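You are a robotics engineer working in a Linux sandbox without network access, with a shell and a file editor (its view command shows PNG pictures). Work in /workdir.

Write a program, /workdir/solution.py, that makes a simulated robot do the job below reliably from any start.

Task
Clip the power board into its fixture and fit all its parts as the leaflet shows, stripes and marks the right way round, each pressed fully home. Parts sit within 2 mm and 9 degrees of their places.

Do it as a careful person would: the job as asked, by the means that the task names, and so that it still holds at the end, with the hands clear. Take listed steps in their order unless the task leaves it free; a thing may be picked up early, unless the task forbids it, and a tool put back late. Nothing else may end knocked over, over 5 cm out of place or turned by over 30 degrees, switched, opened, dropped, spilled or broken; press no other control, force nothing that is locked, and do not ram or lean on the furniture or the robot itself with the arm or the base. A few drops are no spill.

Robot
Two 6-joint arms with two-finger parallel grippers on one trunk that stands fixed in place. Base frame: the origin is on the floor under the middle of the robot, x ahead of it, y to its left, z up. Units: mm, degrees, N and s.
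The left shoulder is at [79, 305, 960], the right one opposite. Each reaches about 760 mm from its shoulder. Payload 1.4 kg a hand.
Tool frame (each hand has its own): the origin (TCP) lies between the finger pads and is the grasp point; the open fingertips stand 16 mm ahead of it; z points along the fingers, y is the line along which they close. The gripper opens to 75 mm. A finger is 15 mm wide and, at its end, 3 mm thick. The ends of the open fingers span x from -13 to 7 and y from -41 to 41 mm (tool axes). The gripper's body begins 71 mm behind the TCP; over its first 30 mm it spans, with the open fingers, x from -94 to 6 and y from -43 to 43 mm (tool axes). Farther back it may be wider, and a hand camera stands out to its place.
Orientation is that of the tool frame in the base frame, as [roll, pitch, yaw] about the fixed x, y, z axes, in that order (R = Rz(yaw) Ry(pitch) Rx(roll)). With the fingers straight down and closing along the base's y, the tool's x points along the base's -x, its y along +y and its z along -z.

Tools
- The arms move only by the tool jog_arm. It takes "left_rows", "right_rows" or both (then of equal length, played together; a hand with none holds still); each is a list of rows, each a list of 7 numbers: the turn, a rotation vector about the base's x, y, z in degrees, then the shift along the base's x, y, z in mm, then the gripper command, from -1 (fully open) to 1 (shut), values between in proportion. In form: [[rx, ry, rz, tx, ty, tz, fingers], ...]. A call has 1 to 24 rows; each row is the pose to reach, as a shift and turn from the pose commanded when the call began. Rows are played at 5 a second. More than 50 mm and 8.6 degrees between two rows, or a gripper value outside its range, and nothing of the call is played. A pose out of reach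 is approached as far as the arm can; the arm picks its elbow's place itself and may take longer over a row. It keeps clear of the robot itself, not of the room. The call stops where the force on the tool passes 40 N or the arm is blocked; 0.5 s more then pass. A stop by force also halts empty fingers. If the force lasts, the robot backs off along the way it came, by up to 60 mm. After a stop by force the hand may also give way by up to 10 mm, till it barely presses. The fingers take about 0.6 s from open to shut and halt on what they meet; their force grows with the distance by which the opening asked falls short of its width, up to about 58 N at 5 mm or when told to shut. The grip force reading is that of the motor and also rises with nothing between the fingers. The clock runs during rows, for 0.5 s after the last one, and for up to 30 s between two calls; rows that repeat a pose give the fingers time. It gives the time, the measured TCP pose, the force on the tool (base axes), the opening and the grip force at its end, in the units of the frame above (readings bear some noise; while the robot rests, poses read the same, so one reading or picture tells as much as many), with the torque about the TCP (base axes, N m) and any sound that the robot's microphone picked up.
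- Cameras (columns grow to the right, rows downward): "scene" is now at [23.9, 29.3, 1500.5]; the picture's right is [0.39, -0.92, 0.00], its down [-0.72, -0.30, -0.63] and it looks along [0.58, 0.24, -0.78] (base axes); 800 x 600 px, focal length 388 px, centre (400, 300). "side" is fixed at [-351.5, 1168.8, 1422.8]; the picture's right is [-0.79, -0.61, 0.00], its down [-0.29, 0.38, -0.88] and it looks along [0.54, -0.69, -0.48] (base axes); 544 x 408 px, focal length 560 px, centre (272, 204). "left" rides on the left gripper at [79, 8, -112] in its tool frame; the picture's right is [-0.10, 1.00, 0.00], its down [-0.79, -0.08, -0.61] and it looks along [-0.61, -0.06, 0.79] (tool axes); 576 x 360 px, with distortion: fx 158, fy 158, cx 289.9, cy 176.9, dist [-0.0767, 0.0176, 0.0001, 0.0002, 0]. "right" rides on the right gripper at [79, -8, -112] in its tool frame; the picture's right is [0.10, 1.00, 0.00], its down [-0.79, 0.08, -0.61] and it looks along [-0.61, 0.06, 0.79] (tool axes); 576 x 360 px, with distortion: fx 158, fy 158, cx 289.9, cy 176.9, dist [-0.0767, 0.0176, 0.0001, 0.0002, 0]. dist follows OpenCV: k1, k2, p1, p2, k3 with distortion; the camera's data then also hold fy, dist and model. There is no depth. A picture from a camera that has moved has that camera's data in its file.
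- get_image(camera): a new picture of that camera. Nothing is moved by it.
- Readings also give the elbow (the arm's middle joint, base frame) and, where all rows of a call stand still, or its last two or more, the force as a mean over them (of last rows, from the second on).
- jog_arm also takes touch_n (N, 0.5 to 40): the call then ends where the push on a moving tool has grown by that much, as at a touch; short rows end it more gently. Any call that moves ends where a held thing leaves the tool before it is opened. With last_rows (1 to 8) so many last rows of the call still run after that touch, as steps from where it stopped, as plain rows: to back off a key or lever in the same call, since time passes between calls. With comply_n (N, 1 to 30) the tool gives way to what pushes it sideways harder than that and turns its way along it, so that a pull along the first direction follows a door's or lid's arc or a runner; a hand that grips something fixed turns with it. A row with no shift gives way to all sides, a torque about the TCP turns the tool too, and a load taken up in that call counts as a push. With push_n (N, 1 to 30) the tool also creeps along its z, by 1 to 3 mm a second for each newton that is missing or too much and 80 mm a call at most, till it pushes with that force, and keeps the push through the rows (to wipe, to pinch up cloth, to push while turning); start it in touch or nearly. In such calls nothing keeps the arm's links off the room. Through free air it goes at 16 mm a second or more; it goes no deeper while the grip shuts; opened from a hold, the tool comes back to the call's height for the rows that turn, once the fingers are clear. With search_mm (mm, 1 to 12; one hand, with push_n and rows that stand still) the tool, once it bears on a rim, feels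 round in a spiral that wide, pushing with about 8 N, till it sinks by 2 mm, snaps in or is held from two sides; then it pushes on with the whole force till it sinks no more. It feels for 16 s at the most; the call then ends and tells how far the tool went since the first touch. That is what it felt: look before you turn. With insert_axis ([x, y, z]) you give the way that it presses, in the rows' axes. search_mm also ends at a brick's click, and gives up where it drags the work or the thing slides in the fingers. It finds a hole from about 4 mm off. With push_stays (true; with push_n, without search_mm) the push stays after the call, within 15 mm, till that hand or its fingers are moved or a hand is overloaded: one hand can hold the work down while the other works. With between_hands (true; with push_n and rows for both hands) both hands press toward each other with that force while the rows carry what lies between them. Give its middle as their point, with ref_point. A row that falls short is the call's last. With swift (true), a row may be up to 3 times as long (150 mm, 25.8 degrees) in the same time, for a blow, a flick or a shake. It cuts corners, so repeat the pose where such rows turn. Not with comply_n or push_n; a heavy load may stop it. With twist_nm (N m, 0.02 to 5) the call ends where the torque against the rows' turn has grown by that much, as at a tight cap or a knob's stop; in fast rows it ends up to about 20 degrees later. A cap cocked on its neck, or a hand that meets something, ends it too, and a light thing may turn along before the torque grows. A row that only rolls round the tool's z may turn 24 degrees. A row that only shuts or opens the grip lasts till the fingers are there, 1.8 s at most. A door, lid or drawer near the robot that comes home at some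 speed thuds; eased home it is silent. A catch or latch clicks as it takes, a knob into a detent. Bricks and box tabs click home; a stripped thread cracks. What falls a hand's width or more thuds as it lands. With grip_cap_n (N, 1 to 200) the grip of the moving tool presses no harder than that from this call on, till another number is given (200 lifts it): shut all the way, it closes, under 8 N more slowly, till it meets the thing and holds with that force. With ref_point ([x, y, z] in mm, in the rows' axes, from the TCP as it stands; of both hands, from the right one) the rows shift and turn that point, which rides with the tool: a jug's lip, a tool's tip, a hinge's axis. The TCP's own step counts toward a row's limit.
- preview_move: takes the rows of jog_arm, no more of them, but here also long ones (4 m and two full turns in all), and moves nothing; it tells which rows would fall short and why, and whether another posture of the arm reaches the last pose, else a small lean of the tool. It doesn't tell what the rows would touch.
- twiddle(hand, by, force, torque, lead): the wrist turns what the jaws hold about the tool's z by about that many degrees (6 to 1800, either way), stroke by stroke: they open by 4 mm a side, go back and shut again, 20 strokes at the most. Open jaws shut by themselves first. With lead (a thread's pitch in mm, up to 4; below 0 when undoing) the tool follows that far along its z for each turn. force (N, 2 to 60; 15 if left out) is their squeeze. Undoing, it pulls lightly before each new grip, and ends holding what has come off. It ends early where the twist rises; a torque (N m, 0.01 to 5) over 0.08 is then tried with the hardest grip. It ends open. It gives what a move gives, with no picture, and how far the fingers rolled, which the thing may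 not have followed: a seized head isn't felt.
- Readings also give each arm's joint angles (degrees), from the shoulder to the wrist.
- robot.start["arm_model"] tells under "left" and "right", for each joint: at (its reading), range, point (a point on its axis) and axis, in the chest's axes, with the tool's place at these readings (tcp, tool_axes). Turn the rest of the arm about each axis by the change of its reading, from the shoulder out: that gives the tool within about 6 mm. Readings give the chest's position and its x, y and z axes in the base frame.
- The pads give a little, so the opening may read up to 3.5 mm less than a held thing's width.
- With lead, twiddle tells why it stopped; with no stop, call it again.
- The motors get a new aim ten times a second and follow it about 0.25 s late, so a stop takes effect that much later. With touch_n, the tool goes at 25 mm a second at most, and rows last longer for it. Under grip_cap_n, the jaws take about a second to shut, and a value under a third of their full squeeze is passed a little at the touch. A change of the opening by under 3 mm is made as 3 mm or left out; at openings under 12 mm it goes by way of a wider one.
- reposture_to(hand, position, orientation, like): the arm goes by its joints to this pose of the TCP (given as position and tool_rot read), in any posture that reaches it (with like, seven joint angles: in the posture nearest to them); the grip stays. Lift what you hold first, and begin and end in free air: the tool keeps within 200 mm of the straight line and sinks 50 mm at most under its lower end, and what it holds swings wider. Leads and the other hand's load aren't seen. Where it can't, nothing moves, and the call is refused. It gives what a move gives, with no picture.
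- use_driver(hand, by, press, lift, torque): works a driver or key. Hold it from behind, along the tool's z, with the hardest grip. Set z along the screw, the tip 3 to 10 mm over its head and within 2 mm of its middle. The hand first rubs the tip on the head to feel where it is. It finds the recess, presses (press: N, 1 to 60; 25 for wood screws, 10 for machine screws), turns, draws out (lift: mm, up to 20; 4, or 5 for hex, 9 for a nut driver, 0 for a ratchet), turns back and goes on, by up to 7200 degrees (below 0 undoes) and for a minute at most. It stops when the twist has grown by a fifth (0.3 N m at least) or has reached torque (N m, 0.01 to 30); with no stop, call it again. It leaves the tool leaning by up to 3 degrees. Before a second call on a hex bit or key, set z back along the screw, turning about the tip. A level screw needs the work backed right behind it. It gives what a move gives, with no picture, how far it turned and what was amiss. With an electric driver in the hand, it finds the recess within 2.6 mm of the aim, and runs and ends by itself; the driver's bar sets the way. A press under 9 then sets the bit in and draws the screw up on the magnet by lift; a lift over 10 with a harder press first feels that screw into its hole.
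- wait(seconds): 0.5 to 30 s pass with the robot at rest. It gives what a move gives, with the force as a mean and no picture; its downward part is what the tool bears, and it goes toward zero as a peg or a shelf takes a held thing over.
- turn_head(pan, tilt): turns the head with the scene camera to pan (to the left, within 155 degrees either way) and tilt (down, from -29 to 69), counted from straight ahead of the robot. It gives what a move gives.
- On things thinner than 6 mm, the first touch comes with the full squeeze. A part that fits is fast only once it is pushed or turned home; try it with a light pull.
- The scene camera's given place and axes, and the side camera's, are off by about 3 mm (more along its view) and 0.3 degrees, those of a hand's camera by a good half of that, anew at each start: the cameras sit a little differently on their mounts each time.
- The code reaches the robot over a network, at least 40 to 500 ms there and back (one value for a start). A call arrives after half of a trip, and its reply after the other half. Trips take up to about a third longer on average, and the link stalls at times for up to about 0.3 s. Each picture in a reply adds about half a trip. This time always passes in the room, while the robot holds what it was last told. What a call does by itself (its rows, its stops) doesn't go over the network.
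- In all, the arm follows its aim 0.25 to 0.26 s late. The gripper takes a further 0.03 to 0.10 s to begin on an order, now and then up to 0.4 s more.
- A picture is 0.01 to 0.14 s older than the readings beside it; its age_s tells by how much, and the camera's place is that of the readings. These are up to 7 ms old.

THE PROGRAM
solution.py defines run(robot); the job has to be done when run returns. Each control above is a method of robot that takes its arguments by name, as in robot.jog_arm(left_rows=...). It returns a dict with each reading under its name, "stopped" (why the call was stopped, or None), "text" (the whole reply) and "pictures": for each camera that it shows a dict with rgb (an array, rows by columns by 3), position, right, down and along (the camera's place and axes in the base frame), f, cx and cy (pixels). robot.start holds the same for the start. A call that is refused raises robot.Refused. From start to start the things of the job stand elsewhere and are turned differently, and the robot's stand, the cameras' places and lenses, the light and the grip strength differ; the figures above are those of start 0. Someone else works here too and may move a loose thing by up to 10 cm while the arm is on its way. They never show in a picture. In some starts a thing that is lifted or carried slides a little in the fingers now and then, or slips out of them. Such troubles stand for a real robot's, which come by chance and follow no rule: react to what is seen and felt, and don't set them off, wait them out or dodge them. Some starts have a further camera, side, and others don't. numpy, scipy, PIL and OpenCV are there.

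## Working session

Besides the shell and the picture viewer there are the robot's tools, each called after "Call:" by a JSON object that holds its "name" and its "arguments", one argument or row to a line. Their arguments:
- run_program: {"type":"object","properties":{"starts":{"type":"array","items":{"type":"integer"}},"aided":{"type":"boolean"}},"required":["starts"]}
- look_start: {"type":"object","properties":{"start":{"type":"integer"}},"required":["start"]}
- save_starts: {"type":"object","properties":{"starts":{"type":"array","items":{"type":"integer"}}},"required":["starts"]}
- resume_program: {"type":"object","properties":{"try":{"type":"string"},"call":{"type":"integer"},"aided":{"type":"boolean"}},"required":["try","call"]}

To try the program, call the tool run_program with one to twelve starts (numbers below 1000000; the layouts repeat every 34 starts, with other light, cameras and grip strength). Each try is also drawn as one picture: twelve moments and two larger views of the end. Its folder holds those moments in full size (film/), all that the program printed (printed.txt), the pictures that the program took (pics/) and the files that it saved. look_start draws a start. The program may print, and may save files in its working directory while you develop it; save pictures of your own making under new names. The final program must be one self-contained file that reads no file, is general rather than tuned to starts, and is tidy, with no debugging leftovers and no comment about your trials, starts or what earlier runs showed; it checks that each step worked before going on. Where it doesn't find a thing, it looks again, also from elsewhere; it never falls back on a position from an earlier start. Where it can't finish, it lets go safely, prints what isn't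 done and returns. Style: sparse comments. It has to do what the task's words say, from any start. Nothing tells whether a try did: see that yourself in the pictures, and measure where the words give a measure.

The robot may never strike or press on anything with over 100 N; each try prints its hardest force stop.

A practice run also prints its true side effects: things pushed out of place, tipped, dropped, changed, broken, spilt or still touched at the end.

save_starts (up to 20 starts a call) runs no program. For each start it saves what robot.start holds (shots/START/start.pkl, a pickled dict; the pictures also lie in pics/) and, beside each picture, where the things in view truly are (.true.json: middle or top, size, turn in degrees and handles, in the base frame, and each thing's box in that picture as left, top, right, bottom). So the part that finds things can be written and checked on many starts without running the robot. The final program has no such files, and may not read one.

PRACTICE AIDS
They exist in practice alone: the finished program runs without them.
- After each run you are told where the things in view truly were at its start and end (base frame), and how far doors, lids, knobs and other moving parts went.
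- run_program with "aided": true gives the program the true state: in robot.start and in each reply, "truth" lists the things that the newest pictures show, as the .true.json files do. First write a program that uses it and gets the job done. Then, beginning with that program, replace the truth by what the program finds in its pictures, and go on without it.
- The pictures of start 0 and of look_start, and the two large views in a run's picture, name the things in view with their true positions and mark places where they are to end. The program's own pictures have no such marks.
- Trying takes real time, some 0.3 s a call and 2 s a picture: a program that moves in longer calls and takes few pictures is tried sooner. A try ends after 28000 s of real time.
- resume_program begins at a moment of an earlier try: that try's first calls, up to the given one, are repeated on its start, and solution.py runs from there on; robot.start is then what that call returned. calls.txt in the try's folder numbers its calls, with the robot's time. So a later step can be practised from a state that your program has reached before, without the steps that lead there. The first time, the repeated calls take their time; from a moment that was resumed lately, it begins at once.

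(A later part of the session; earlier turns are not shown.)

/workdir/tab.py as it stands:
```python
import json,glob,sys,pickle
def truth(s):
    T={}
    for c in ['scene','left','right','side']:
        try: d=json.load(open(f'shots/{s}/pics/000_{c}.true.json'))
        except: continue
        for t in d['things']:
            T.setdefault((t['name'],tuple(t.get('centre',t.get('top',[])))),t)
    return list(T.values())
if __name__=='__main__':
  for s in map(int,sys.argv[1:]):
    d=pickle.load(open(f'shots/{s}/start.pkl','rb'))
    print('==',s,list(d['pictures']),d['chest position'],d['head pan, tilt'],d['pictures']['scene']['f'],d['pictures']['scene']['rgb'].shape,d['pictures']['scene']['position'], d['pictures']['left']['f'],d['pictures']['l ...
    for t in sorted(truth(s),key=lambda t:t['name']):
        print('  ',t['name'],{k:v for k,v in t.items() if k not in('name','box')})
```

```bash
cd /workdir && cat src/g_find.py && cat dbg.py
```

```text
# ---------------------------------------------------------------- finding the things

class Map:
    """The table as a picture shows it, redrawn from straight above."""

    STEP = 2.0
    LEVEL = TABLE + 9
    LENS = Lens({"f": 5000 / STEP, "cx": 420, "cy": 210, "rgb": np.zeros((420, 840))})
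    CAMERA = pose(np.array([[0, -1, 0], [-1, 0, 0], [0, 0, -1]]), (500, 0, LEVEL + 5000))
    POINTS = apply(CAMERA, 5000 * LENS.rays((0, 0, 840, 420)))

    def __init__(self, picture):
        self.source, self.uv = picture, picture.project(self.POINTS).astype(np.float32)
        self.whole = (0, 0, picture.lens.width, picture.lens.height)
        self.free = ~grow(np.isfinite(nearest(picture, self.whole)), 2)
        self.shown = (self.warp(self.free) > 0.99) & (norm(self.POINTS - picture.camera[:3, 3], axis=2) < 1.9 * (picture.camera[2, 3] - TABLE))
        rgb = self.warp(picture.rgb)
        hues = shades(blur(rgb, 1.5))[..., :2]
        bluish = self.shown & (hues[..., 1] < -10)
        self.colour = np.median(rgb[bluish], 0) if bluish.any() else np.zeros(3, np.float32)
        self.plain = self.shown & (norm(hues - shades(self.colour)[:2], axis=2) < 0.55 * norm(shades(self.colour)[:2]))
        self.picture = Picture(self.LENS, np.where(self.shown[..., None], rgb, self.colour), self.CAMERA)

    def warp(self, img):
        return cv2.remap(img.astype(np.float32), self.uv, None, cv2.INTER_LINEAR)

    @classmethod
    def at(cls, img, places):
        u, v = np.clip(cls.LENS.project(apply(inv(cls.CAMERA), places)).round().astype(int), 0, (839, 419)).T
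        return img[v, u]

    def cover(self, things):
        return self.warp(np.isfinite(nearest(replace(self.source, others=things), self.whole))) > 0.5

    def table(self):
        """The table's top, with all that is on it."""
        _, labels, stats, _ = cv2.connectedComponentsWithStats(cv2.erode(self.plain.astype(np.uint8), np.ones((5, 5))))
        largest = np.argmax(np.r_[0, stats[1:, cv2.CC_STAT_AREA]])
        hull = cv2.convexHull(cv2.findNonZero((labels == largest).astype(np.uint8)))
        return cv2.fillConvexPoly(np.zeros(labels.shape, np.uint8), hull, 1) > 0

    def greenest(self):
        red, yellow, _ = np.moveaxis(shades(self.picture.rgb), -1, 0)
        u, v = cv2.minMaxLoc(blur(((red < -25) & (yellow > -5)).astype(np.float32), 25))[3]
        return self.POINTS[v, u]

    def locate(self, model, level, yaws, tilt=0.1, keep=2, middle=CAMERA[:3, 3], reach=800):
        """Where a flat thing lies."""
        middle = middle * (1, 1, 0) + level * UP
        poses = [pose(rz(rad(yaw)), middle) for yaw in yaws]
        found = Search(self.picture, middle, norm(model.box.half), reach).best(model, poses, keep, -1e8)
        fits = [fit(self.source, model, T, spread((8, 8, tilt), (tilt, tilt, 6)), (2.5, 2.5, 1.5, 0.8, 0)) for _, T in found]
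        return max(fits, key=lambda e: e.gain, default=Estimate(poses[0], None))

    def oddness(self, things):
        """How much each spot differs from the bare table and the big things on it."""
        seen = self.source.rgb.astype(np.float32)
        drawn, cover = np.zeros_like(seen), np.zeros(seen.shape[:2], bool)
        for k, (model, T) in enumerate(things):
            c = fit(replace(self.source, others=self.source.others + things[k + 1:]), model, T, spread(3, 0.5), (2, 1, 0, 0)).last
            if c:
                drawn[c.cut][c.region], cover[c.cut][c.region] = c.drawn[c.region], True
        table = np.where((cover | ~self.free)[..., None], fill_in(seen, self.free & ~cover, 8), seen).astype(np.uint8)
        size = 2 * int(40 * self.source.lens.f / (self.source.camera[2, 3] - TABLE)) + 1
        expected, seen = blur(np.where(cover[..., None], drawn, cv2.medianBlur(table, size)).astype(np.float32), 0.6), blur(seen, 0.6)
        shadow = np.clip(seen.sum(2) / (expected.sum(2) + 1), 0.5, 1)[..., None]
        expected, seen, around = shades(expected * shadow), shades(seen), np.ones((3, 3))
        more, less = np.maximum(seen - cv2.dilate(expected, around), 0), np.maximum(cv2.erode(expected, around) - seen, 0)
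        return self.warp(norm(more + less, axis=2)) * self.shown

    def blobs(self, oddness, least):
        """The places where something seems to lie, the plainest first."""
        within = np.hypot(self.POINTS[..., 0] - 60, np.abs(self.POINTS[..., 1]) - 300) < 770
        strength, places = blur(np.minimum(oddness, 30) * within, 2.5), []
        while strength.max() > least and len(places) < 25:
            spot = cv2.minMaxLoc(strength)[3]
            weight = cv2.circle(np.zeros_like(strength), spot, 11, 1, -1) * strength ** 2
            places.append(np.tensordot(weight, self.POINTS, 2) / weight.sum())
            cv2.circle(strength, spot, 15, 0, -1)
        return places


class Scout(Bench):
    def nearer(self, place):
        return self.arms["left" if place[1] > 0 else "right"]

    def spare(self):
        return [part for part in self.parts if not part.slot and not part.holder]

    def bodies(self, own=None):
        """What hides the table from the head's camera, or from an arm's own: the robot, and the parts that are held or fitted."""
        balls = np.concatenate([limbs(arm.hand, arm.q)[:-2] for arm in self.arms.values() if arm is not own])
        arms = Model([Solid("black", *[near(c, 55) for c in P]) for P in balls])
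        hands = [(gripper(arm.hand, round(arm.gap), arm is not own), arm.tool) for arm in self.arms.values()]
        return [(PLINTH, np.eye(4)), (arms, np.eye(4))] + hands + self.loose(self.board, *self.spare())

    def find_fixture(self, view):
        found = view.locate(OPEN_FIXTURE, TABLE + 11.1, range(-130, -45, 8))
        if found.match < 0.4:
            raise Trouble("the fixture is not to be seen")
        level = pose(rz(heading(found.T)), (*found.T[:2, 3], TABLE + 11.1))
        self.fixture = Thing(self.belief, "fixture", Kind(OPEN_FIXTURE), level, spread(0.01, 0.001))
        self.clips = dict.fromkeys(PIVOTS, 0)

    def find_board(self, view):
        for reach in (60, 800):
            found = view.locate(BOARD.model, TABLE + 18, range(0, 360, 6), 6, 4, view.greenest(), reach)
            if found.match > 0.5 and found.presence > 0.3 and found.gain > 0:
                break
        else:
            raise Trouble("the board is not to be seen")
        self.board = Thing(self.belief, "board", BOARD, found.T, spread(6, 4))
        self.board.rivals = [(pose(rz(math.pi)), 0.0)]

    def find_leaflet(self, picture):
        F, found = self.fixture.T, []
        for x in (-120, 0, 120):
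            poses = [pose(F[:3, :3] @ rz(rad(turn)), apply(F, (x, 240, TABLE - F[2, 3]))) for turn in range(-30, 31, 6)]
            found += Search(picture, apply(poses[5], LEAFLET.middle), 280, 100).best(LEAFLET, poses, 1)
        fits = [fit(picture, LEAFLET, T, spread((12, 12, 0.1), (0.5, 0.1, 4)), (4, 2.5, 1.5, 0.8)) for _, T in found]
        self.furnished(fits)
        return [(LEAFLET, e.T) for e in sorted(fits, key=lambda e: -e.gain)[:1] if e.match > 0.2 and e.presence > 0.3]

    def furnished(self, finds):
        pass

    def survey(self, pan=0, least=13):
        """Goes over the whole table with the head's camera; gives the places where unknown things lie."""
        for arm in self.arms.values():
            self.park(arm)
        self.rig.take(self.rig.robot.turn_head(pan=pan, tilt=56))
        picture, self.unknown = self.rig.picture("scene"), []
        self.chart(replace(picture, others=self.bodies()))
        view = Map(replace(picture, others=self.bodies() + self.leaflet))
        oddness = view.oddness(self.flats()) * self.top
        self.plain = cv2.distanceTransform((self.top & view.plain & (oddness < 9)).astype(np.uint8), cv2.DIST_L2, 3) * Map.STEP
        for part in self.spare():
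            cover = view.cover([(part.model, part.T)])
            if (cover & view.shown).sum() > 0.7 * cover.sum() and np.mean(oddness[cover & view.shown] > 8) < 0.2:
                self.parts.remove(part)
        return self.strays(view, oddness, least)

    def overlook(self, patch, least=13):
        """The same for a patch of the table, with a hand's camera."""
        arm = self.nearer(patch.middle)
        self.make_way(arm, patch.middle)
        if not self.face(arm, patch):
            return []
        shot = View(self, arm)
        if patch is self.fixture:
            shot.observe(patch)
        view = Map(replace(shot.picture(), others=self.bodies(arm) + self.leaflet))
        return self.strays(view, view.oddness(self.flats()) * (self.top | view.table()), least)

    def strays(self, view, oddness, least):
        self.charted(view, oddness)
        return view.blobs(oddness * ~grow(view.cover(self.loose(self.mounted and self.board)), 3), least)

    def chart(self, picture):
        """Finds the big things."""
        view = Map(picture)
        self.top = view.table()
        if not self.fixture:
            self.find_fixture(view)
        if not self.board:
            self.find_board(view)
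        self.leaflet = self.leaflet or self.find_leaflet(picture)
        self.furniture, ahead = [], deg(heading(self.fixture.T))
        for model, span in zip(PLATES + (REST,), (45, 90, 90)):
            found = Map(replace(picture, others=picture.others + self.leaflet + self.flats())).locate(model, TABLE, ahead + np.arange(-span, span, 9))
            self.furnished([found])
            if found.match > 0.4 and found.presence > 0.3 and found.gain > 0:
                self.furniture.append((model, found.T))
        self.props = [] if self.mounted else [(Model([Solid("white", 100, 85, (-40, -3))]), self.board.T)]

    def charted(self, *a):
        pass

    def flats(self):
        return self.furniture + [(FIXTURE, self.fixture.T), (BOARD.model, self.board.T)] + self.clip_poses()

    def bare(self, spots):
        return Map.at(self.plain, spots) > 27

    def ground(self, place, radius):
        """The lowest and the highest level that a thing at some place may lie on."""
        ring = np.array([(r * math.cos(a), r * math.sin(a)) for r in (0, radius / 2, radius) for a in rad(range(0, 360, 45))])
        levels = np.arange(TABLE, TABLE + 25, 0.5)
        P = np.dstack([np.broadcast_to((place[:2] + ring)[:, None], (len(ring), len(levels), 2)), np.tile(levels, (len(ring), 1))])
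        inside = np.any([model.distance(apply(inv(T), P)) < 0.25 for model, T in self.flats() if model is not CLIP], 0)
        tops = np.where(inside, levels, TABLE).max(1)
        return tops.min(), tops.max()

    def sieve(self, picture, place):
        def on_table(spots):
            return Map.at(self.top, spots) | (norm((spots - place)[:, :2], axis=1) < 25)
        picture = replace(picture, others=picture.others + self.leaflet)
        return Sieve(picture, np.r_[place[:2], np.mean(self.ground(place, 15)) + 12], 28, self.flats(), on_table)

    def guesses(self, search, place, name):
        """The poses in which a kind of part would explain a picture best, with the doubt that goes with each."""
        kind = KINDS[name]
        size, found = norm(kind.model.box.half), []
        low, high = self.ground(place, size)
        level, uneven = (low + high) / 2, min(high - low, 10)
        for k, (gain, T) in enumerate(search.best(kind.model, lying(kind.rests, place, level), 8)):
            gain, T = search.climb(kind.model, gain, T, range(0 if uneven > 2 and k < 4 else 2, 3))
            cov = spread((5, 5, 3 + uneven / 2), (5 + uneven / 2, 5 + uneven / 2, 8), pose(T[:3, :3].T, kind.model.middle))
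            cov += spread(0, 30 * (np.arange(3) == kind.axis))
            estimate = fit(search.picture, kind.model, T, cov, (1.2, 0.7, 0, 0))
            if estimate.match + estimate.presence / 2 > 0.72 and min(estimate.match, estimate.presence) > 0.3 and estimate.gain > -30:
                found.append(((estimate.gain + 0.6 * gain) * (1 - 0.15 * kind.oddity(estimate.T)), estimate, T, cov))
        return sorted(found, key=lambda guess: -guess[0])

    def missing(self):
        return [name for name in KINDS if sum(part.name == name for part in self.parts) < sum(slot.kind == name for slot in SLOTS)]

    def classify(self, picture, place, wanted, least=0.075):
        """The kinds of part that a picture may show at a place, each with its score and the guesses at its pose; the best first."""
        search, level, likely, found = self.sieve(picture, place), np.mean(self.ground(place, 15)), [], []
        keen = wanted if len(wanted) < 3 else ()
        for name, kind in KINDS.items():
            rests = kind.rests if name in keen else kind.rests[:6:2]
            likely += [(*best, name) for best in search.best(kind.model, lying(rests, place, level, 30), 1, -100)]
        likely.sort(key=lambda entry: -entry[0])
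        for k, (gain, T, name) in enumerate(likely):
            if name in keen or k < 3 and gain > 0.3 * likely[0][0]:
                guesses = self.guesses(search, apply(T, KINDS[name].model.middle), name)
                size = ConvexHull(KINDS[name].model.hull).area * (picture.lens.f / norm(T[:3, 3] - picture.camera[:3, 3])) ** 1.5
                if guesses and guesses[0][0] > least * size and not self.belongs(picture, guesses[0][1]):
                    letdowns = sum(dud == name and norm((spot - place)[:2]) < 20 for dud, spot in self.duds)
                    found.append((guesses[0][0] * 0.6 ** letdowns, name, guesses))
        self.identified(place, {name: guesses for _, name, guesses in found}, {name: gain for gain, _, name in likely})
        return sorted(found, key=lambda entry: -entry[0])

    def identify(self, lump):
        """Takes stock of the part at a lump's place, from a second side where the first leaves doubt."""
        place, arm = lump.middle, self.nearer(lump.middle)
        self.make_way(arm, place)
        for lead, least in ((1.6, 0.13), (0.5, 0.075)):
            if not self.face(arm, lump, shun=[(lump.model, lump.T)]):
                return
            view, count = View(self, arm), len(self.parts)
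            lump.eyes.append(apply(inv(lump.T), arm.eye))
            while self.missing() and not self.explained(place):
                found = self.classify(view.picture(), place, self.missing(), least)
                score, name, guesses = next((entry for entry in found if entry[1] in self.missing()), (0, None, None))
                if score <= lead * max([0] + [entry[0] for entry in found if entry[1] != name]):
                    break
                self.parts.append(Thing(self.belief, name, KINDS[name], pose(None, place), np.eye(6)))
                self.recognise(view, self.parts[-1], guesses)
            if len(self.parts) > count:
                return

    def explained(self, place):
        return any(part.model.distance(apply(inv(part.world), place)) < 11 for part in self.parts)

    def belongs(self, picture, found):
        """Whether what looks like a part is as well explained by one of the big things."""
        whole = np.zeros(picture.rgb.shape[:2])
        for model, T in self.flats():
            if found.last and model.distance(apply(inv(T), found.T[:3, 3])) < 30:
                c = fit(picture, model, T, spread(3, 4 if model is CLIP else 0.6), (2, 1, 0, 0)).last
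                if c:
                    whole[c.cut] = np.maximum(whole[c.cut], c.gains)
        return not found.last or np.minimum(whole[found.last.cut], found.last.gains).clip(0).sum() > 0.6 * found.last.gains.clip(0).sum()

    def recognise(self, view, part, guesses):
        """Takes the best guess for a part's pose, and keeps the others in mind."""
        (_, best, T, cov), kind = guesses[0], part.kind
        part.put(T, cov)
        view.accept(part, view.measure(part, best.T))
        part.rivals = []
        part.suspect(kind.flips + [inv(best.T) @ other.T for _, other, _, _ in guesses[1:]], 0)
        view.weigh(part)

    def identified(self, *a):
        pass

    def in_fixture(self, place):
        return (np.abs(apply(inv(self.fixture.T), place)[:2]) < (140, 100)).all()

    def inspect(self, places):
        """Takes a close look at the places that no known part accounts for; till the board is in, only in the fixture."""
        kept = [lump for lump in self.unknown if all(norm((lump[1][:3, 3] - place)[:2]) > 30 for place in places)]
        self.unknown = [(LUMP.model, pose(None, (*place[:2], TABLE))) for place in places] + kept
        while self.missing():
            efforts = [self.effort(T[:3, 3]) + 400 * k / len(self.missing()) if self.mounted or self.in_fixture(T[:3, 3]) else np.inf for k, (_, T) in enumerate(self.unknown)]
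            if not np.isfinite(efforts).any():
                return
            lump = Thing(Belief(), "lump", LUMP, self.unknown.pop(int(np.argmin(efforts)))[1], np.eye(6))
            if not self.explained(lump.middle):
                self.identify(lump)
        self.unknown = []

    def effort(self, place):
        return norm(self.nearer(place).tip - place)

    def take_stock(self):
        """Looks for the missing parts, with the head and then from the hands, till all are known."""
        looks = [self.survey] + [partial(self.overlook, Thing(Belief(), "patch", BOARD, pose(None, (x, s * y, TABLE)), np.eye(6)))
                                 for x, y in ((260, 200), (260, 620), (520, 480), (580, 150)) for s in (-1, 1)]
        for look in looks + [partial(self.overlook, self.fixture, 9), partial(self.survey, 25, 8), partial(self.survey, -25, 8)]:
            self.inspect(look())
            if not self.missing():
                return
from ds import *
def dbg(R,n,name,b=None):
    b=b or bench('runs/'+R);P,d=rec(R,n);place=d['place'] if 'place' in d else apply(d['T'],KINDS[name].model.middle);S=b.sieve(P,place);kind=KINDS[name];low,high=b.ground(place,20);ims=[]
    for gain,T in S.best(kind.model,lying(kind.rests,place,(low+high)/2),2,-1e3):
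        gain,T=S.climb(kind.model,gain,T,(2,))
        e=fit(P,kind.model,T,spread((5,5,3),(5,5,8),pose(T[:3,:3].T,kind.model.middle)),(1.2,.7,0,0))
        print(R,n,int(gain),int(e.gain),round(e.match,2),round(e.presence,2),b.belongs(P,e),T[:3,3],e.T[:3,3]);ims.append(show(e.last,130))
    return ims[:1]
if __name__=='__main__':
    ims=[]
    for a in sys.argv[2:]: R,n=a.split(':');ims+=dbg(R,int(n),sys.argv[1])
    mont(ims,'v/a.png',4,1)
```

```bash
cd /workdir && cat src/c_vision.py; cat ds.py; cat cr.py
```

```text
# ---------------------------------------------------------------- seeing: draw a model, compare it with a picture

def blur(img, sigma):
    return cv2.GaussianBlur(img, (0, 0), sigma).reshape(img.shape)


def grow(mask, n):
    return cv2.dilate(mask.astype(np.uint8), cv2.getStructuringElement(cv2.MORPH_ELLIPSE, (2 * n + 1,) * 2)) > 0


def fill_in(img, known, sigma=1.5):
    """Spreads the known pixels of a picture over the rest."""
    w = known.astype(np.float32)[..., None]
    total, weight = 1e-6 * (img * w).sum((0, 1)) / max(w.sum(), 1), 1e-6
    for s, share in ((sigma, 1.0), (3 * sigma, 0.003)):
        total, weight = total + share * blur(img * w, s), weight + share * blur(w, s)
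    return np.where(w > 0, img, total / weight).astype(np.float32)


class Lens:
    def __init__(self, data):
        self.f, self.centre = data["f"], np.array([data["cx"], data["cy"]]) - 0.5
        self.dist = list(data.get("dist", [0.0] * 5))
        self.height, self.width = data["rgb"].shape[:2]
        self.softness = 1.0
        grid = np.stack(np.meshgrid(np.arange(-1, self.width + 1), np.arange(-1, self.height + 1)), -1).astype(float)
        xy = (grid - self.centre) / self.f
        for _ in range(25 if any(self.dist) else 0):
            xy += 0.7 * (grid - self.pixels(xy)) / self.f
        self.slopes = xy.astype(np.float32)

    def pixels(self, xy):
        k1, k2, p1, p2 = self.dist[:4]
        x, y = xy[..., 0], xy[..., 1]
        r2 = x * x + y * y
        scale = 1 + r2 * (k1 + k2 * r2) + 2 * (p1 * y + p2 * x)
        return np.stack([x * scale + p2 * r2, y * scale + p1 * r2], -1) * self.f + self.centre

    def project(self, P):
        return self.pixels(np.clip(P[..., :2] / np.maximum(P[..., 2:], 1.0), -4, 4))

    def rays(self, box, fine=1):
        u0, v0, u1, v1 = box
        xy = self.slopes[v0:v1 + 2, u0:u1 + 2]
        if fine > 1:
            xy = cv2.resize(xy, None, fx=fine, fy=fine, interpolation=cv2.INTER_LINEAR)
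        xy = xy[fine:-fine, fine:-fine]
        return np.dstack([xy, np.ones(xy.shape[:2], np.float32)])

    def window(self, T, solid, pad):
        """The pixels that a solid may cover, with its frame T given in the camera's."""
        P = apply(T, solid.corners)
        if P[:, 2].max() < 5:
            return 0, 0, 0, 0
        if solid.half.max() > 15:
            P = (P[:, None, None] + (P[None, :, None] - P[:, None, None]) * np.linspace(0, 0.5, 5)[:, None]).reshape(-1, 3)
        uv = self.project(P)
        size = (self.width, self.height)
        lo, hi = np.clip(np.floor(uv.min(0)) - pad, 0, size), np.clip(np.ceil(uv.max(0)) + pad + 1, 0, size)
        return int(lo[0]), int(lo[1]), int(hi[0]), int(hi[1])


@dataclass
class Picture:
    lens: Lens
    rgb: np.ndarray
    camera: np.ndarray
    others: list = field(default_factory=list)

    def project(self, P):
        return self.lens.project(apply(inv(self.camera), P))

    def ray(self, u, v):
        at = np.full((1, 1, 2), (u + 1, v + 1), np.float32)
        return self.camera[:3, :3] @ [*cv2.remap(self.lens.slopes, at, None, cv2.INTER_LINEAR, borderMode=cv2.BORDER_REPLICATE)[0, 0], 1]

    def on_plane(self, uv, point, normal):
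        d, eye = self.ray(*uv), self.camera[:3, 3]
        return eye + d * ((point - eye) @ normal) / (d @ normal)


def cast(lens, model, T, box, fine=1):
    """Depth, paint and normal for each ray in a window; T is the model's frame in the camera's."""
    eye = inv(T)[:3, 3].astype(np.float32)
    rays = lens.rays(box, fine) @ T[:3, :3].astype(np.float32)
    D = np.ascontiguousarray(np.moveaxis(rays, 2, 0))
    D[np.abs(D) < 1e-6] = 1e-6
    depth = np.full(D.shape[1:], np.inf, np.float32)
    which = np.zeros(D.shape[1:], np.int16)
    for k, solid in enumerate(model.solids):
        u0, v0, u1, v1 = lens.window(T, solid, 1) if depth.size > 6000 else box
        cut = np.s_[max(v0 - box[1], 0) * fine:max(v1 - box[1], 0) * fine, max(u0 - box[0], 0) * fine:max(u1 - box[0], 0) * fine]
        d, o, half = D[(slice(None),) + cut], (eye - solid.centre).astype(np.float32), solid.half.astype(np.float32)
        enter, leave = np.float32(1), depth[cut]
        for plane in solid.planes.astype(np.float32):
            toward = np.tensordot(plane[:3], d, 1) + np.float32(1e-12)
            t = -(plane[:3] @ eye + plane[3]) / toward
            enter, leave = np.where(toward < 0, np.maximum(enter, t), enter), np.where(toward > 0, np.minimum(leave, t), leave)
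        for a in range(3) if solid.axis is None else (solid.axis,):
            mid, reach = -o[a] / d[a], half[a] / np.abs(d[a])
            enter, leave = np.maximum(enter, mid - reach), np.minimum(leave, mid + reach)
        if solid.axis is not None:
            a, b = (solid.axis + 1) % 3, (solid.axis + 2) % 3
            dd = d[a] * d[a] + d[b] * d[b]
            mid = -(o[a] * d[a] + o[b] * d[b]) / dd
            reach = np.sqrt(np.maximum(half[a] ** 2 * dd - (o[a] * d[b] - o[b] * d[a]) ** 2, 0)) / dd
            enter, leave = np.maximum(enter, mid - reach), np.minimum(leave, mid + reach)
        hit = enter < leave
        depth[cut][hit], which[cut][hit] = enter[hit], k
    return depth, which, rays, eye


class Drawing:
    """A model as a camera would see it, split into layers of one paint and one direction each."""

    def __init__(self, lens, model, T, box, fine=2):
        depth, which, rays, eye = cast(lens, model, T, box, fine)
        h, w = depth.shape[0] // fine, depth.shape[1] // fine
        v, u = np.nonzero(np.isfinite(depth))
        k, t = which[v, u], depth[v, u]
        P = eye + rays[v, u] * t[:, None]
        centres, halves, axes, paints = (np.array([getattr(s, n) for s in model.solids], float)[k]
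                                         for n in ("centre", "half", "axis", "paint"))
        rel = P - centres
        face = np.argmax(np.abs(rel) - halves, 1)
        N = np.eye(3)[face] * np.sign(rel)
        along = np.arange(3) == axes[:, None]
        curved = along.any(1) & (((np.abs(rel) - halves) * along).sum(1) < -0.01)
        N[curved] = (rel / halves * ~along)[curved]
        for n, solid in enumerate(model.solids):
            if len(solid.planes):
                N[k == n] = solid.planes[np.argmax(P[k == n] @ solid.planes[:, :3].T + solid.planes[:, 3], 1), :3]
        paints = paints.astype(int)
        if model.marks:
            model.marks(P, N, paints)
        cell = (v // fine) * w + u // fine
        cells, groups, shares = np.repeat(cell, 3), (6 * paints[:, None] + 2 * np.arange(3) + (N < 0)).ravel(), (N * N).ravel()
        used = shares > 1e-3
        cells, groups, shares = cells[used], groups[used], shares[used]
        if model.ink is not None:
            top = (paints == PAINT["resist"]) & (N[:, 2] > 0.9)
            col, row = (P[top, 0] + 100) / INK_STEP, (65 - P[top, 1]) / INK_STEP
            ink = model.ink[np.clip(row.astype(int), 0, model.ink.shape[0] - 1), np.clip(col.astype(int), 0, model.ink.shape[1] - 1)]
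            cells, groups, shares = np.r_[cells, cell[top]], np.r_[groups, np.full(len(ink), 6 * PAINT["ink"] + 4)], np.r_[shares, ink]
        present = np.bincount(groups, minlength=1) > 0
        self.groups = np.flatnonzero(present)
        n = max(len(self.groups), 1)
        layers = np.bincount(cells * n + (np.cumsum(present) - 1)[groups], shares, h * w * n) / fine ** 2
        self.layers = layers.reshape(h, w, n).astype(np.float32)
        count = np.bincount(cell, minlength=h * w).reshape(h, w)
        self.cover = (count / fine ** 2).astype(np.float32)
        self.depth = (np.bincount(cell, t, h * w).reshape(h, w) / np.maximum(count, 1)).astype(np.float32)

    def colours(self, up, ground):
        """Expected colour of each layer, lit from above (up, in the model's frame); bare alloy mirrors the ground."""
        facing = up[self.groups % 6 // 2] * (1 - 2 * (self.groups % 2))
        mirror = (0.8 * (self.groups // 6 == PAINT["alloy"]) * np.clip(1 - 1.5 * facing, 0, 1))[:, None]
        return (COLOURS[self.groups // 6] * (0.68 + 0.32 * facing)[:, None] * (1 - mirror) + 0.85 * mirror * ground).astype(np.float32)


def nearest(picture, box):
    """Depth of the other things in a window."""
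    u0, v0, u1, v1 = box
    depth = np.full((v1 - v0, u1 - u0), np.inf, np.float32)
    for model, T in picture.others:
        T = inv(picture.camera) @ T
        a0, b0, a1, b1 = picture.lens.window(T, model.box, 1)
        a0, b0, a1, b1 = max(a0, u0), max(b0, v0), min(a1, u1), min(b1, v1)
        if a0 < a1 and b0 < b1:
            cut = np.s_[b0 - v0:b1 - v0, a0 - u0:a1 - u0]
            depth[cut] = np.minimum(depth[cut], cast(picture.lens, model, T, (a0, b0, a1, b1))[0])
    return depth


def band(img, weight, scale, wide):
    """What is left of a picture between a fine and a wide blur, from the pixels that count."""
    def mean(s):
        return blur(img * weight, s) / (blur(weight, s) + 1e-4)
    return (mean(scale) if scale > 0.3 else img) - mean(wide)


HUES = (1.6 * np.eye(3) - 0.3).astype(np.float32)


def slope(img, axis):
    return cv2.Sobel(img, -1, 1 - axis, axis, ksize=1, scale=0.5).reshape(img.shape)


class Comparison:
    """A drawing laid over a picture, with its colours adapted to the light."""

    def __init__(self, picture, model, T, scale, fine=2):
        self.lens, self.T = picture.lens, inv(picture.camera) @ T
        self.box = u0, v0, u1, v1 = self.lens.window(self.T, model.box, int(6 + 4 * scale))
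        self.count, self.cut = 0, np.s_[v0:v1, u0:u1]
        if u1 - u0 < 8 or v1 - v0 < 8:
            return
        drawing = Drawing(self.lens, model, self.T, self.box, fine)
        inside = drawing.cover > 0
        if inside.sum() < 10:
            return
        self.seen = seen = picture.rgb[self.cut].astype(np.float32)
        depth = fill_in(drawing.depth[..., None], inside)[..., 0]
        free = ~grow(nearest(picture, self.box) < np.where(inside, depth, np.inf), 1 + int(scale > 1))
        soft = self.lens.softness
        ground = fill_in(seen, free & ~grow(inside, int(round(1 + soft + 1.5 * scale))), 1.5 + scale)
        layers, cover = blur(drawing.layers, soft), blur(drawing.cover, soft)[..., None]
        behind = ground * (1 - cover)
        region = free & (cover[..., 0] > 0.02)
        self.visible = (free & inside).sum() / inside.sum()
        if region.sum() < 10:
            return
        A, b, usual = layers[region], (seen - behind)[region], drawing.colours(T[2, :3], ground[region].mean(0))
        guess = A @ usual
        usual *= np.clip((guess * b).sum() / (guess * guess).sum(), 0.5, 1.7)
        tie = (25 / LEEWAY[drawing.groups // 6]) ** 2 + (0.02 + 0.7 * scale ** 2) * (A * A).sum(0)
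        self.tints = np.linalg.solve(A.T @ A + np.diag(tie), A.T @ b + tie[:, None] * usual).astype(np.float32)
        self.drawn = behind + layers @ self.tints
        self.expected = behind + layers @ usual
        self.free, self.region, self.ground, self.groups = free, region, ground, drawing.groups

        weight, wide = free.astype(np.float32)[..., None], 2.2 + 2 * scale
        self.target, source = band(seen @ HUES, weight, scale, wide), band(self.drawn @ HUES, weight, scale, wide)
        own = layers @ self.tints
        gx, gy = (band((slope(own, k) - ground * slope(cover, k)) @ HUES, weight, scale, wide) for k in (0, 1))
        strength = (gx * gx + gy * gy).sum(2)
        use = grow(inside, int(2 + scale)) & ~grow(~free, 1)
        use[:2], use[-2:], use[:, :2], use[:, -2:] = False, False, False, False
        self.use, self.weight, self.wide = use, weight, wide
        self.trust = use * (1 - np.minimum((layers @ GLITTER[drawing.groups // 6]) ** 2, 0.87))
        if scale > 1.5:
            use = use & (np.add(*np.indices(use.shape)) % 2 == 0) & (np.arange(u1 - u0) % int(scale) == 0)
        if use.sum() > 3000:
            use = use & (strength > np.partition(strength[use], -3000)[-3000])
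        v, u = np.nonzero(use)
        self.count = len(u)
        self.points = apply(inv(self.T), self.lens.rays(self.box)[v, u] * depth[v, u, None])
        self.source, self.slope = source[v, u], np.stack([gx[v, u], gy[v, u]], -1)
        self.whole, self.shares = source, self.trust[v, u]

    def sample(self, T):
        uv = (self.lens.project(apply(T, self.points)) - self.box[:2]).astype(np.float32)
        return cv2.remap(self.target, uv[None, :, 0], uv[None, :, 1], cv2.INTER_CUBIC, borderMode=cv2.BORDER_REPLICATE)[0]

    def refine(self, prior, information, rounds=5):
        """Moves the model to fit; prior is its expected frame in the camera's."""
        T = self.T
        base = self.lens.project(apply(T, self.points))
        steps = np.r_[[0.05] * 3, [0.001] * 3]
        flow = np.stack([self.lens.project(apply(T @ twist(d), self.points)) - base for d in np.diag(steps)], -1) / steps
        J = np.einsum("ncu,nup->ncp", self.slope, flow)
        contrast = (self.slope ** 2).sum((1, 2))
        level = 0.5 * np.percentile(contrast, 80) + 4
        for _ in range(rounds):
            r = self.sample(T) - self.source
            miss = (r * r).sum(1)
            w = self.shares / (contrast + level) / (1 + miss / (2.5 * np.median(miss) + 0.3 * contrast + 10))
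            w *= min(1.0, 600 / len(w)) ** 0.5 / 0.6
            Jw = (J * w[:, None, None]).reshape(-1, 6)
            H = Jw.T @ J.reshape(-1, 6)
            step = -np.linalg.solve(H + information, Jw.T @ r.ravel() + information @ untwist(inv(prior) @ T))
            T = T @ twist(step)
        return T, H

    def verdict(self):
        """How well the edges match, how much they explain, and how much better than bare ground the colours do."""
        seen, drawn, expected = (band(img @ HUES, self.weight, 0.7, self.wide) for img in (self.seen, self.drawn, self.expected))
        ab, aa, bb = (((a * b).sum(2) * self.trust).sum() for a, b in ((seen, drawn), (seen, seen), (drawn, drawn)))
        self.gains = self.trust * sum((2 * squash(seen) * squash(img) - squash(img) ** 2).sum(2) for img in (drawn, expected)) / 2
        seen, expected, ground = (shades(blur(img, 1)) for img in (self.seen, self.expected, self.ground))
        miss, *bare = ((((a - b) ** 2).sum(2) * self.trust)[self.region].sum() for a, b in ((seen, expected), (seen, ground), (expected, ground)))
        return ab / math.sqrt(aa * bb + 1e-6), self.gains.sum(), 1 - (miss + 1) / (max(bare) + 1)


@dataclass
class Estimate:
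    T: np.ndarray
    cov: np.ndarray
    match: float = 0.0
    gain: float = 0.0
    presence: float = 0.0
    last: Comparison = None


def fit(picture, model, T, cov, scales=(1.5, 0.7, 0, 0), start=None):
    """The pose of a model that best explains a picture, given a pose T that is known with covariance cov."""
    information, prior = np.linalg.inv(cov), inv(picture.camera) @ T
    result = Estimate(T if start is None else start, cov)
    for scale in scales:
        comparison = Comparison(picture, model, result.T, scale, 1 if scale > 1 else 2)
        if comparison.count < 12:
            return Estimate(T, cov)
        found, H = comparison.refine(prior, information)
        result = Estimate(picture.camera @ found, np.linalg.inv(H + information))
    return Estimate(result.T, result.cov, *comparison.verdict(), comparison)


def squash(img):
    return img / np.sqrt((img * img).sum(2, keepdims=True) + 150)


def shades(rgb):
    """Two channels of hue, which light and shadow leave alone, and a weak one of brightness."""
    r, g, b = np.moveaxis(np.asarray(rgb, np.float32), -1, 0)
    total = np.maximum(r + g + b, 0) + 45
    return np.stack([230 * (r - g) / total, 135 * (r + g - 2 * b) / total, 32 * np.log(total)], -1)


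def correlate(img, template):
    return cv2.matchTemplate(img, template.astype(np.float32), cv2.TM_CCORR)


class Search:
    """Tries many poses of a thing around one place in a picture."""

    def __init__(self, picture, place, size, reach, normal=UP):
        self.picture, self.lens, self.normal = picture, picture.lens, normal
        centre = apply(inv(picture.camera), place)
        self.box = u0, v0, u1, v1 = self.lens.window(pose(None, centre), Solid("black", *[size + reach] * 2, min(size / 3, 15)), 6)
        self.usable = min(u1 - u0, v1 - v0) > 16
        if not self.usable:
            return
        per_mm = self.lens.f / centre[2]
        self.scale = np.clip(min(0.05 * size, 4) * per_mm, 0.4, 4)
        self.reach = int(reach * per_mm) + 1
        self.seen = seen = picture.rgb[v0:v1, u0:u1].astype(np.float32)
        free = ~grow(nearest(picture, self.box) < centre[2] + size / 2, 1)
        self.ground = np.median(seen[free] if free.any() else seen.reshape(-1, 3), 0)
        self.light = np.clip(self.ground.sum() / 280, 0.6, 1.2)
        free = free.astype(np.float32)[..., None]
        self.wide = 2.2 + 2 * self.scale
        self.pad = int(size * per_mm)
        self.target = np.pad(squash(band(shades(seen), free, self.scale, self.wide)) * free, [[self.pad], [self.pad], [0]])
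        self.free = np.pad(free[..., 0], self.pad)

    def gains(self, drawing, up, cut):
        drawn = drawing.layers @ drawing.colours(up, self.ground / self.light) * self.light + (1 - drawing.cover[..., None]) * self.ground
        drawn = shades(blur(drawn, self.lens.softness))
        template = squash(blur(drawn, self.scale) - blur(drawn, self.wide))
        template *= (grow(drawing.cover > 0, 2) * (1 - np.minimum(blur(drawing.layers @ GLITTER[drawing.groups // 6], 1.5), 0.8)))[..., None]
        return 2 * correlate(self.target[cut], template) - 0.8 * correlate(self.free[cut], (template * template).sum(2))

    def score(self, model, T):
        """How much of the picture the model explains near T, and the pose shifted along the plane to where it does."""
        C = inv(self.picture.camera) @ T
        box = u0, v0, u1, v1 = self.lens.window(C, model.box, int(self.wide))
        corner, size = np.array([u0 - self.box[0], v0 - self.box[1]]) + self.pad, np.array([u1 - u0, v1 - v0])
        lo, hi = np.maximum(corner - self.reach, 0), np.minimum(corner + size + self.reach, self.free.shape[::-1])
        cut = np.s_[lo[1]:hi[1], lo[0]:hi[0]]
        if size.min() < 6 or (hi - lo < size).any():
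            return -1e9, T
        drawing = Drawing(self.lens, model, C, box, 1)
        if not len(drawing.groups):
            return -1e9, T
        _, best, _, spot = cv2.minMaxLoc(self.gains(drawing, T[2, :3], cut))
        middle = apply(T, model.middle)
        uv = self.picture.project(middle) + spot + lo - corner
        return best, shifted(T, self.picture.on_plane(uv, middle, self.normal) - middle)

    def climb(self, model, gain, T, axes):
        """Turns a pose about some of the world's axes as long as that helps."""
        for step in rad((12, 12, 6)):
            for axis in axes:
                tries = [self.score(model, turned(T, about(axis, a), apply(T, model.middle))) for a in (-step, step)]
                gain, T = max([(gain, T)] + tries, key=lambda g: g[0])
        return gain, T

    def best(self, model, poses, keep, least=0):
        """The best poses that differ from each other."""
        found = []
        for gain, T in sorted((self.score(model, T) for T in poses) if self.usable else [], key=lambda g: -g[0]):
            if gain > least and len(found) < keep and all(angle(T, other) > 35 for _, other in found):
                found.append((gain, T))
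        return found


def unlike(seen, colour):
    """From 0 where shades are those of a colour in light, shadow or glare, to 1 where they are far from it."""
    least = np.float32(1)
    for light, glare in itertools.product((0.3, 0.45, 0.65, 0.9, 1.25), (0, 15, 45)):
        tone = shades(light * colour + glare)
        least = np.minimum(least, ((seen - tone) ** 2).sum(-1) / (17 + 0.25 * norm(tone[:2])) ** 2 + glare / 120)
    return least


class Sieve(Search):
    """A search for small parts, which also counts the area that has their colours rather than the ground's."""

    def __init__(self, picture, place, reach, flats, on_table):
        super().__init__(picture, place, 30, reach)
        if not self.usable:
            return
        self.hues, self.known = shades(blur(self.seen, 0.8)), {}
        rays, eye = self.lens.rays(self.box) @ picture.camera[:3, :3].T, picture.camera[:3, 3]
        spots = eye + rays * (place[2] - eye[2]) / np.minimum(rays[..., 2:], -0.01)
        bare = on_table(spots.reshape(-1, 3)).reshape(rays.shape[:2]) & ~grow(np.isfinite(nearest(picture, self.box)), 3)
        self.strange = unlike(self.hues, COLOURS[PAINT["table"]]) * bare
        around = shades(cv2.medianBlur(self.seen.astype(np.uint8), 2 * min(int(1.35 * self.pad), 100) + 1))
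        self.strange = np.minimum(self.strange, ((self.hues - around) ** 2).sum(2) / 13 ** 2)
        for model, T in flats:
            for paint in {solid.paint for solid in model.solids if solid.half.max() > 5}:
                piece = Model([solid for solid in model.solids if solid.paint == paint])
                cover = grow(np.isfinite(nearest(replace(picture, others=[(piece, T)]), self.box)), self.pad // 4)
                self.strange[cover] = np.minimum(self.strange[cover], unlike(self.hues[cover], COLOURS[paint]))

    def evidence(self, paint):
        if paint not in self.known:
            favour = 0.6 * self.strange if paint == PAINT["chrome"] else self.strange - unlike(self.hues, COLOURS[paint])
            self.known[paint] = np.pad(favour, self.pad) * self.free
        return self.known[paint]

    def gains(self, drawing, up, cut):
        total, ring = 0.5 * super().gains(drawing, up, cut), grow(drawing.cover > 0, 5) & ~grow(drawing.cover > 0, 1)
        for paint in np.unique(drawing.groups // 6):
            layer = drawing.layers[..., drawing.groups // 6 == paint].sum(2)
            if (share := layer.sum() / drawing.cover.sum()) > 0.04:
                total += correlate(self.evidence(paint)[cut], layer)
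            if share > 0.3:
                total -= correlate(self.evidence(paint)[cut].clip(0), share * ring)
        return total


def lying(rests, place, level, step=20):
    """Poses of a thing at rest on a level."""
    return [pose(rz(yaw), [*place[:2], level]) @ rest for rest in rests for yaw in rad(np.arange(0, 360, step))]
from vz2 import *
from tab import truth
def bench(R):
    st=sorted(glob.glob(R+'/state*'),key=lambda f:int(f.split('state')[-1][:-4]))[-1];return offline(st[5:-4])
def cases(runs='038'):
    for R in sorted(glob.glob(f'runs/{runs}*')):
        s=int(R.split('start')[-1]);b=bench(R);tr={}
        T0=[dict(t,name=NAME.get(t['name'],t['name'])) for t in truth(s)];T0=[t for t in T0 if t['name'] in KINDS]
        for f in sorted(glob.glob(R+'/fit*.pkl')):
            d=pickle.load(open(f,'rb'))
            if 'place' not in d: continue
            now=[dict(t,name=NAME.get(t['name'],t['name'])) for t in d['true']];now=[t for t in now if t['name'] in KINDS]
            t=min(now,key=lambda t:norm(t['centre'][:2]-d['place'][:2]),default=None)
            if t and norm(t['centre'][:2]-d['place'][:2])>34: t=None
            yield R[5:],int(f.split('fit')[-1][:-4]),b,d,t,T0
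if __name__=='__main__':
    by={}
    for R,n,b,d,t,T0 in cases():
        by.setdefault(R,(T0,[]))[1].append(d['place'][:2])
    ims=[]
    for R,(T0,pl) in by.items():
        print(R,len(T0),[(t['name'],t['centre'],int(norm(np.array(pl)-t['centre'][:2],axis=1).min())) for t in T0 if norm(np.array(pl)-t['centre'][:2],axis=1).min()>17])
    for R,n,b,d,t,T0 in cases():
        if not t and d['k']==0:
            i=crop(rec(R,n)[0],d['place'],40,110);cv2.putText(i,f'{R[9:]}:{n}',(2,12),0,.4,(0,255,255),1);ims.append(i)
    mont(ims,'v/a.png',10,1)
from vz2 import *
def best(run,name,count=8,size=250,cols=4,ns=None):
    R=glob.glob(f'runs/{run}*')[0];out=[];seen=set()
    for f in sorted(glob.glob(R+'/fit*.pkl')):
        d=pickle.load(open(f,'rb'));n=int(f.split('fit')[-1][:-4])
        if (n in ns if ns else d['name'] and name in d['name']) and d['file'] not in seen:
            seen.add(d['file']);m=kindof(d['name']).model if d['name'] else LUMP.model;c=apply(d['T'],m.box.centre) if d['name'] else d['place'];out.append((apply(inv(d['camera']),c)[2],n,c,norm(m.box.half)))
    ims=[]
    for far,n,c,r in (out if ns else sorted(out,key=lambda o:o[0])[:count]):
        i=crop(rec(run,n)[0],c,int(158*r*1.1/far),size,.75);cv2.putText(i,f'{n}',(2,12),0,.45,(0,255,255),1);ims.append(i)
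    return ims
if __name__=='__main__':
    a=sys.argv[2:]
    if a[0].isdigit(): mont(best(sys.argv[1],'',ns=list(map(int,a))),'v/a.png',4,1)
    else: mont([i for n in a[:-1] for i in best(sys.argv[1],n,int(a[-1]),200)],'v/a.png',5,1)
```

```bash
cd /workdir && rm -f v/*; python dbg.py regulator 042_start13:17 042_start13:18 042_start13:29 042_start13:30 042_start8:76 042_start8:77 042_start8:87 042_start8:88
```

```text
042_start13 17 -23 802 0.77 0.63 False [ 487.8 -358.2  759.5] [ 492.2 -365.3  749.3]
042_start13 17 -26 791 0.77 0.63 False [ 511.7 -327.7  759.5] [ 514.4 -333.1  751.6]
042_start13 18 0 -228 0.5 -0.45 False [ 547.  -325.8  759.5] [ 538.4 -323.9  742.4]
042_start13 18 0 -26 0.52 -0.22 False [ 512.1 -342.5  759.5] [ 515.7 -342.3  766.7]
042_start13 29 4 1548 0.95 0.88 False [ 499.4 -371.1  757.5] [ 501.2 -373.1  754.4]
042_start13 29 0 1549 0.95 0.91 False [ 523.9 -341.9  757.5] [ 524.8 -341.9  753.7]
042_start13 30 -21 -988 0.15 0.14 False [ 515.6 -326.6  757.5] [ 515.  -328.1  757.5]
042_start13 30 -25 -1013 0.13 0.02 False [ 478.5 -332.7  757.5] [ 478.4 -332.1  758.1]
042_start8 76 -267 931 0.94 0.9 False [741.5  12.2 751.5] [741.9  13.1 748.8]
042_start8 76 -279 923 0.94 0.88 False [707.3  32.  751.5] [708.   32.2 751.8]
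042_start8 77 -256 874 0.94 0.88 False [740.5  13.  751.5] [741.8  12.9 749. ]
042_start8 77 -266 871 0.95 0.85 False [707.6  32.  751.5] [707.9  32.1 751.6]
042_start8 87 -301 448 0.9 0.89 False [707.   30.3 751.5] [708.9  31.7 751.3]
042_start8 87 -289 430 0.89 0.91 False [743.6  14.1 751.5] [743.8  13.6 747.5]
042_start8 88 -284 456 0.88 0.88 False [708.5  29.7 751.5] [709.4  31.5 751.6]
042_start8 88 -272 443 0.88 0.91 False [743.3  14.2 751.5] [744.4  13.8 747.2]
```

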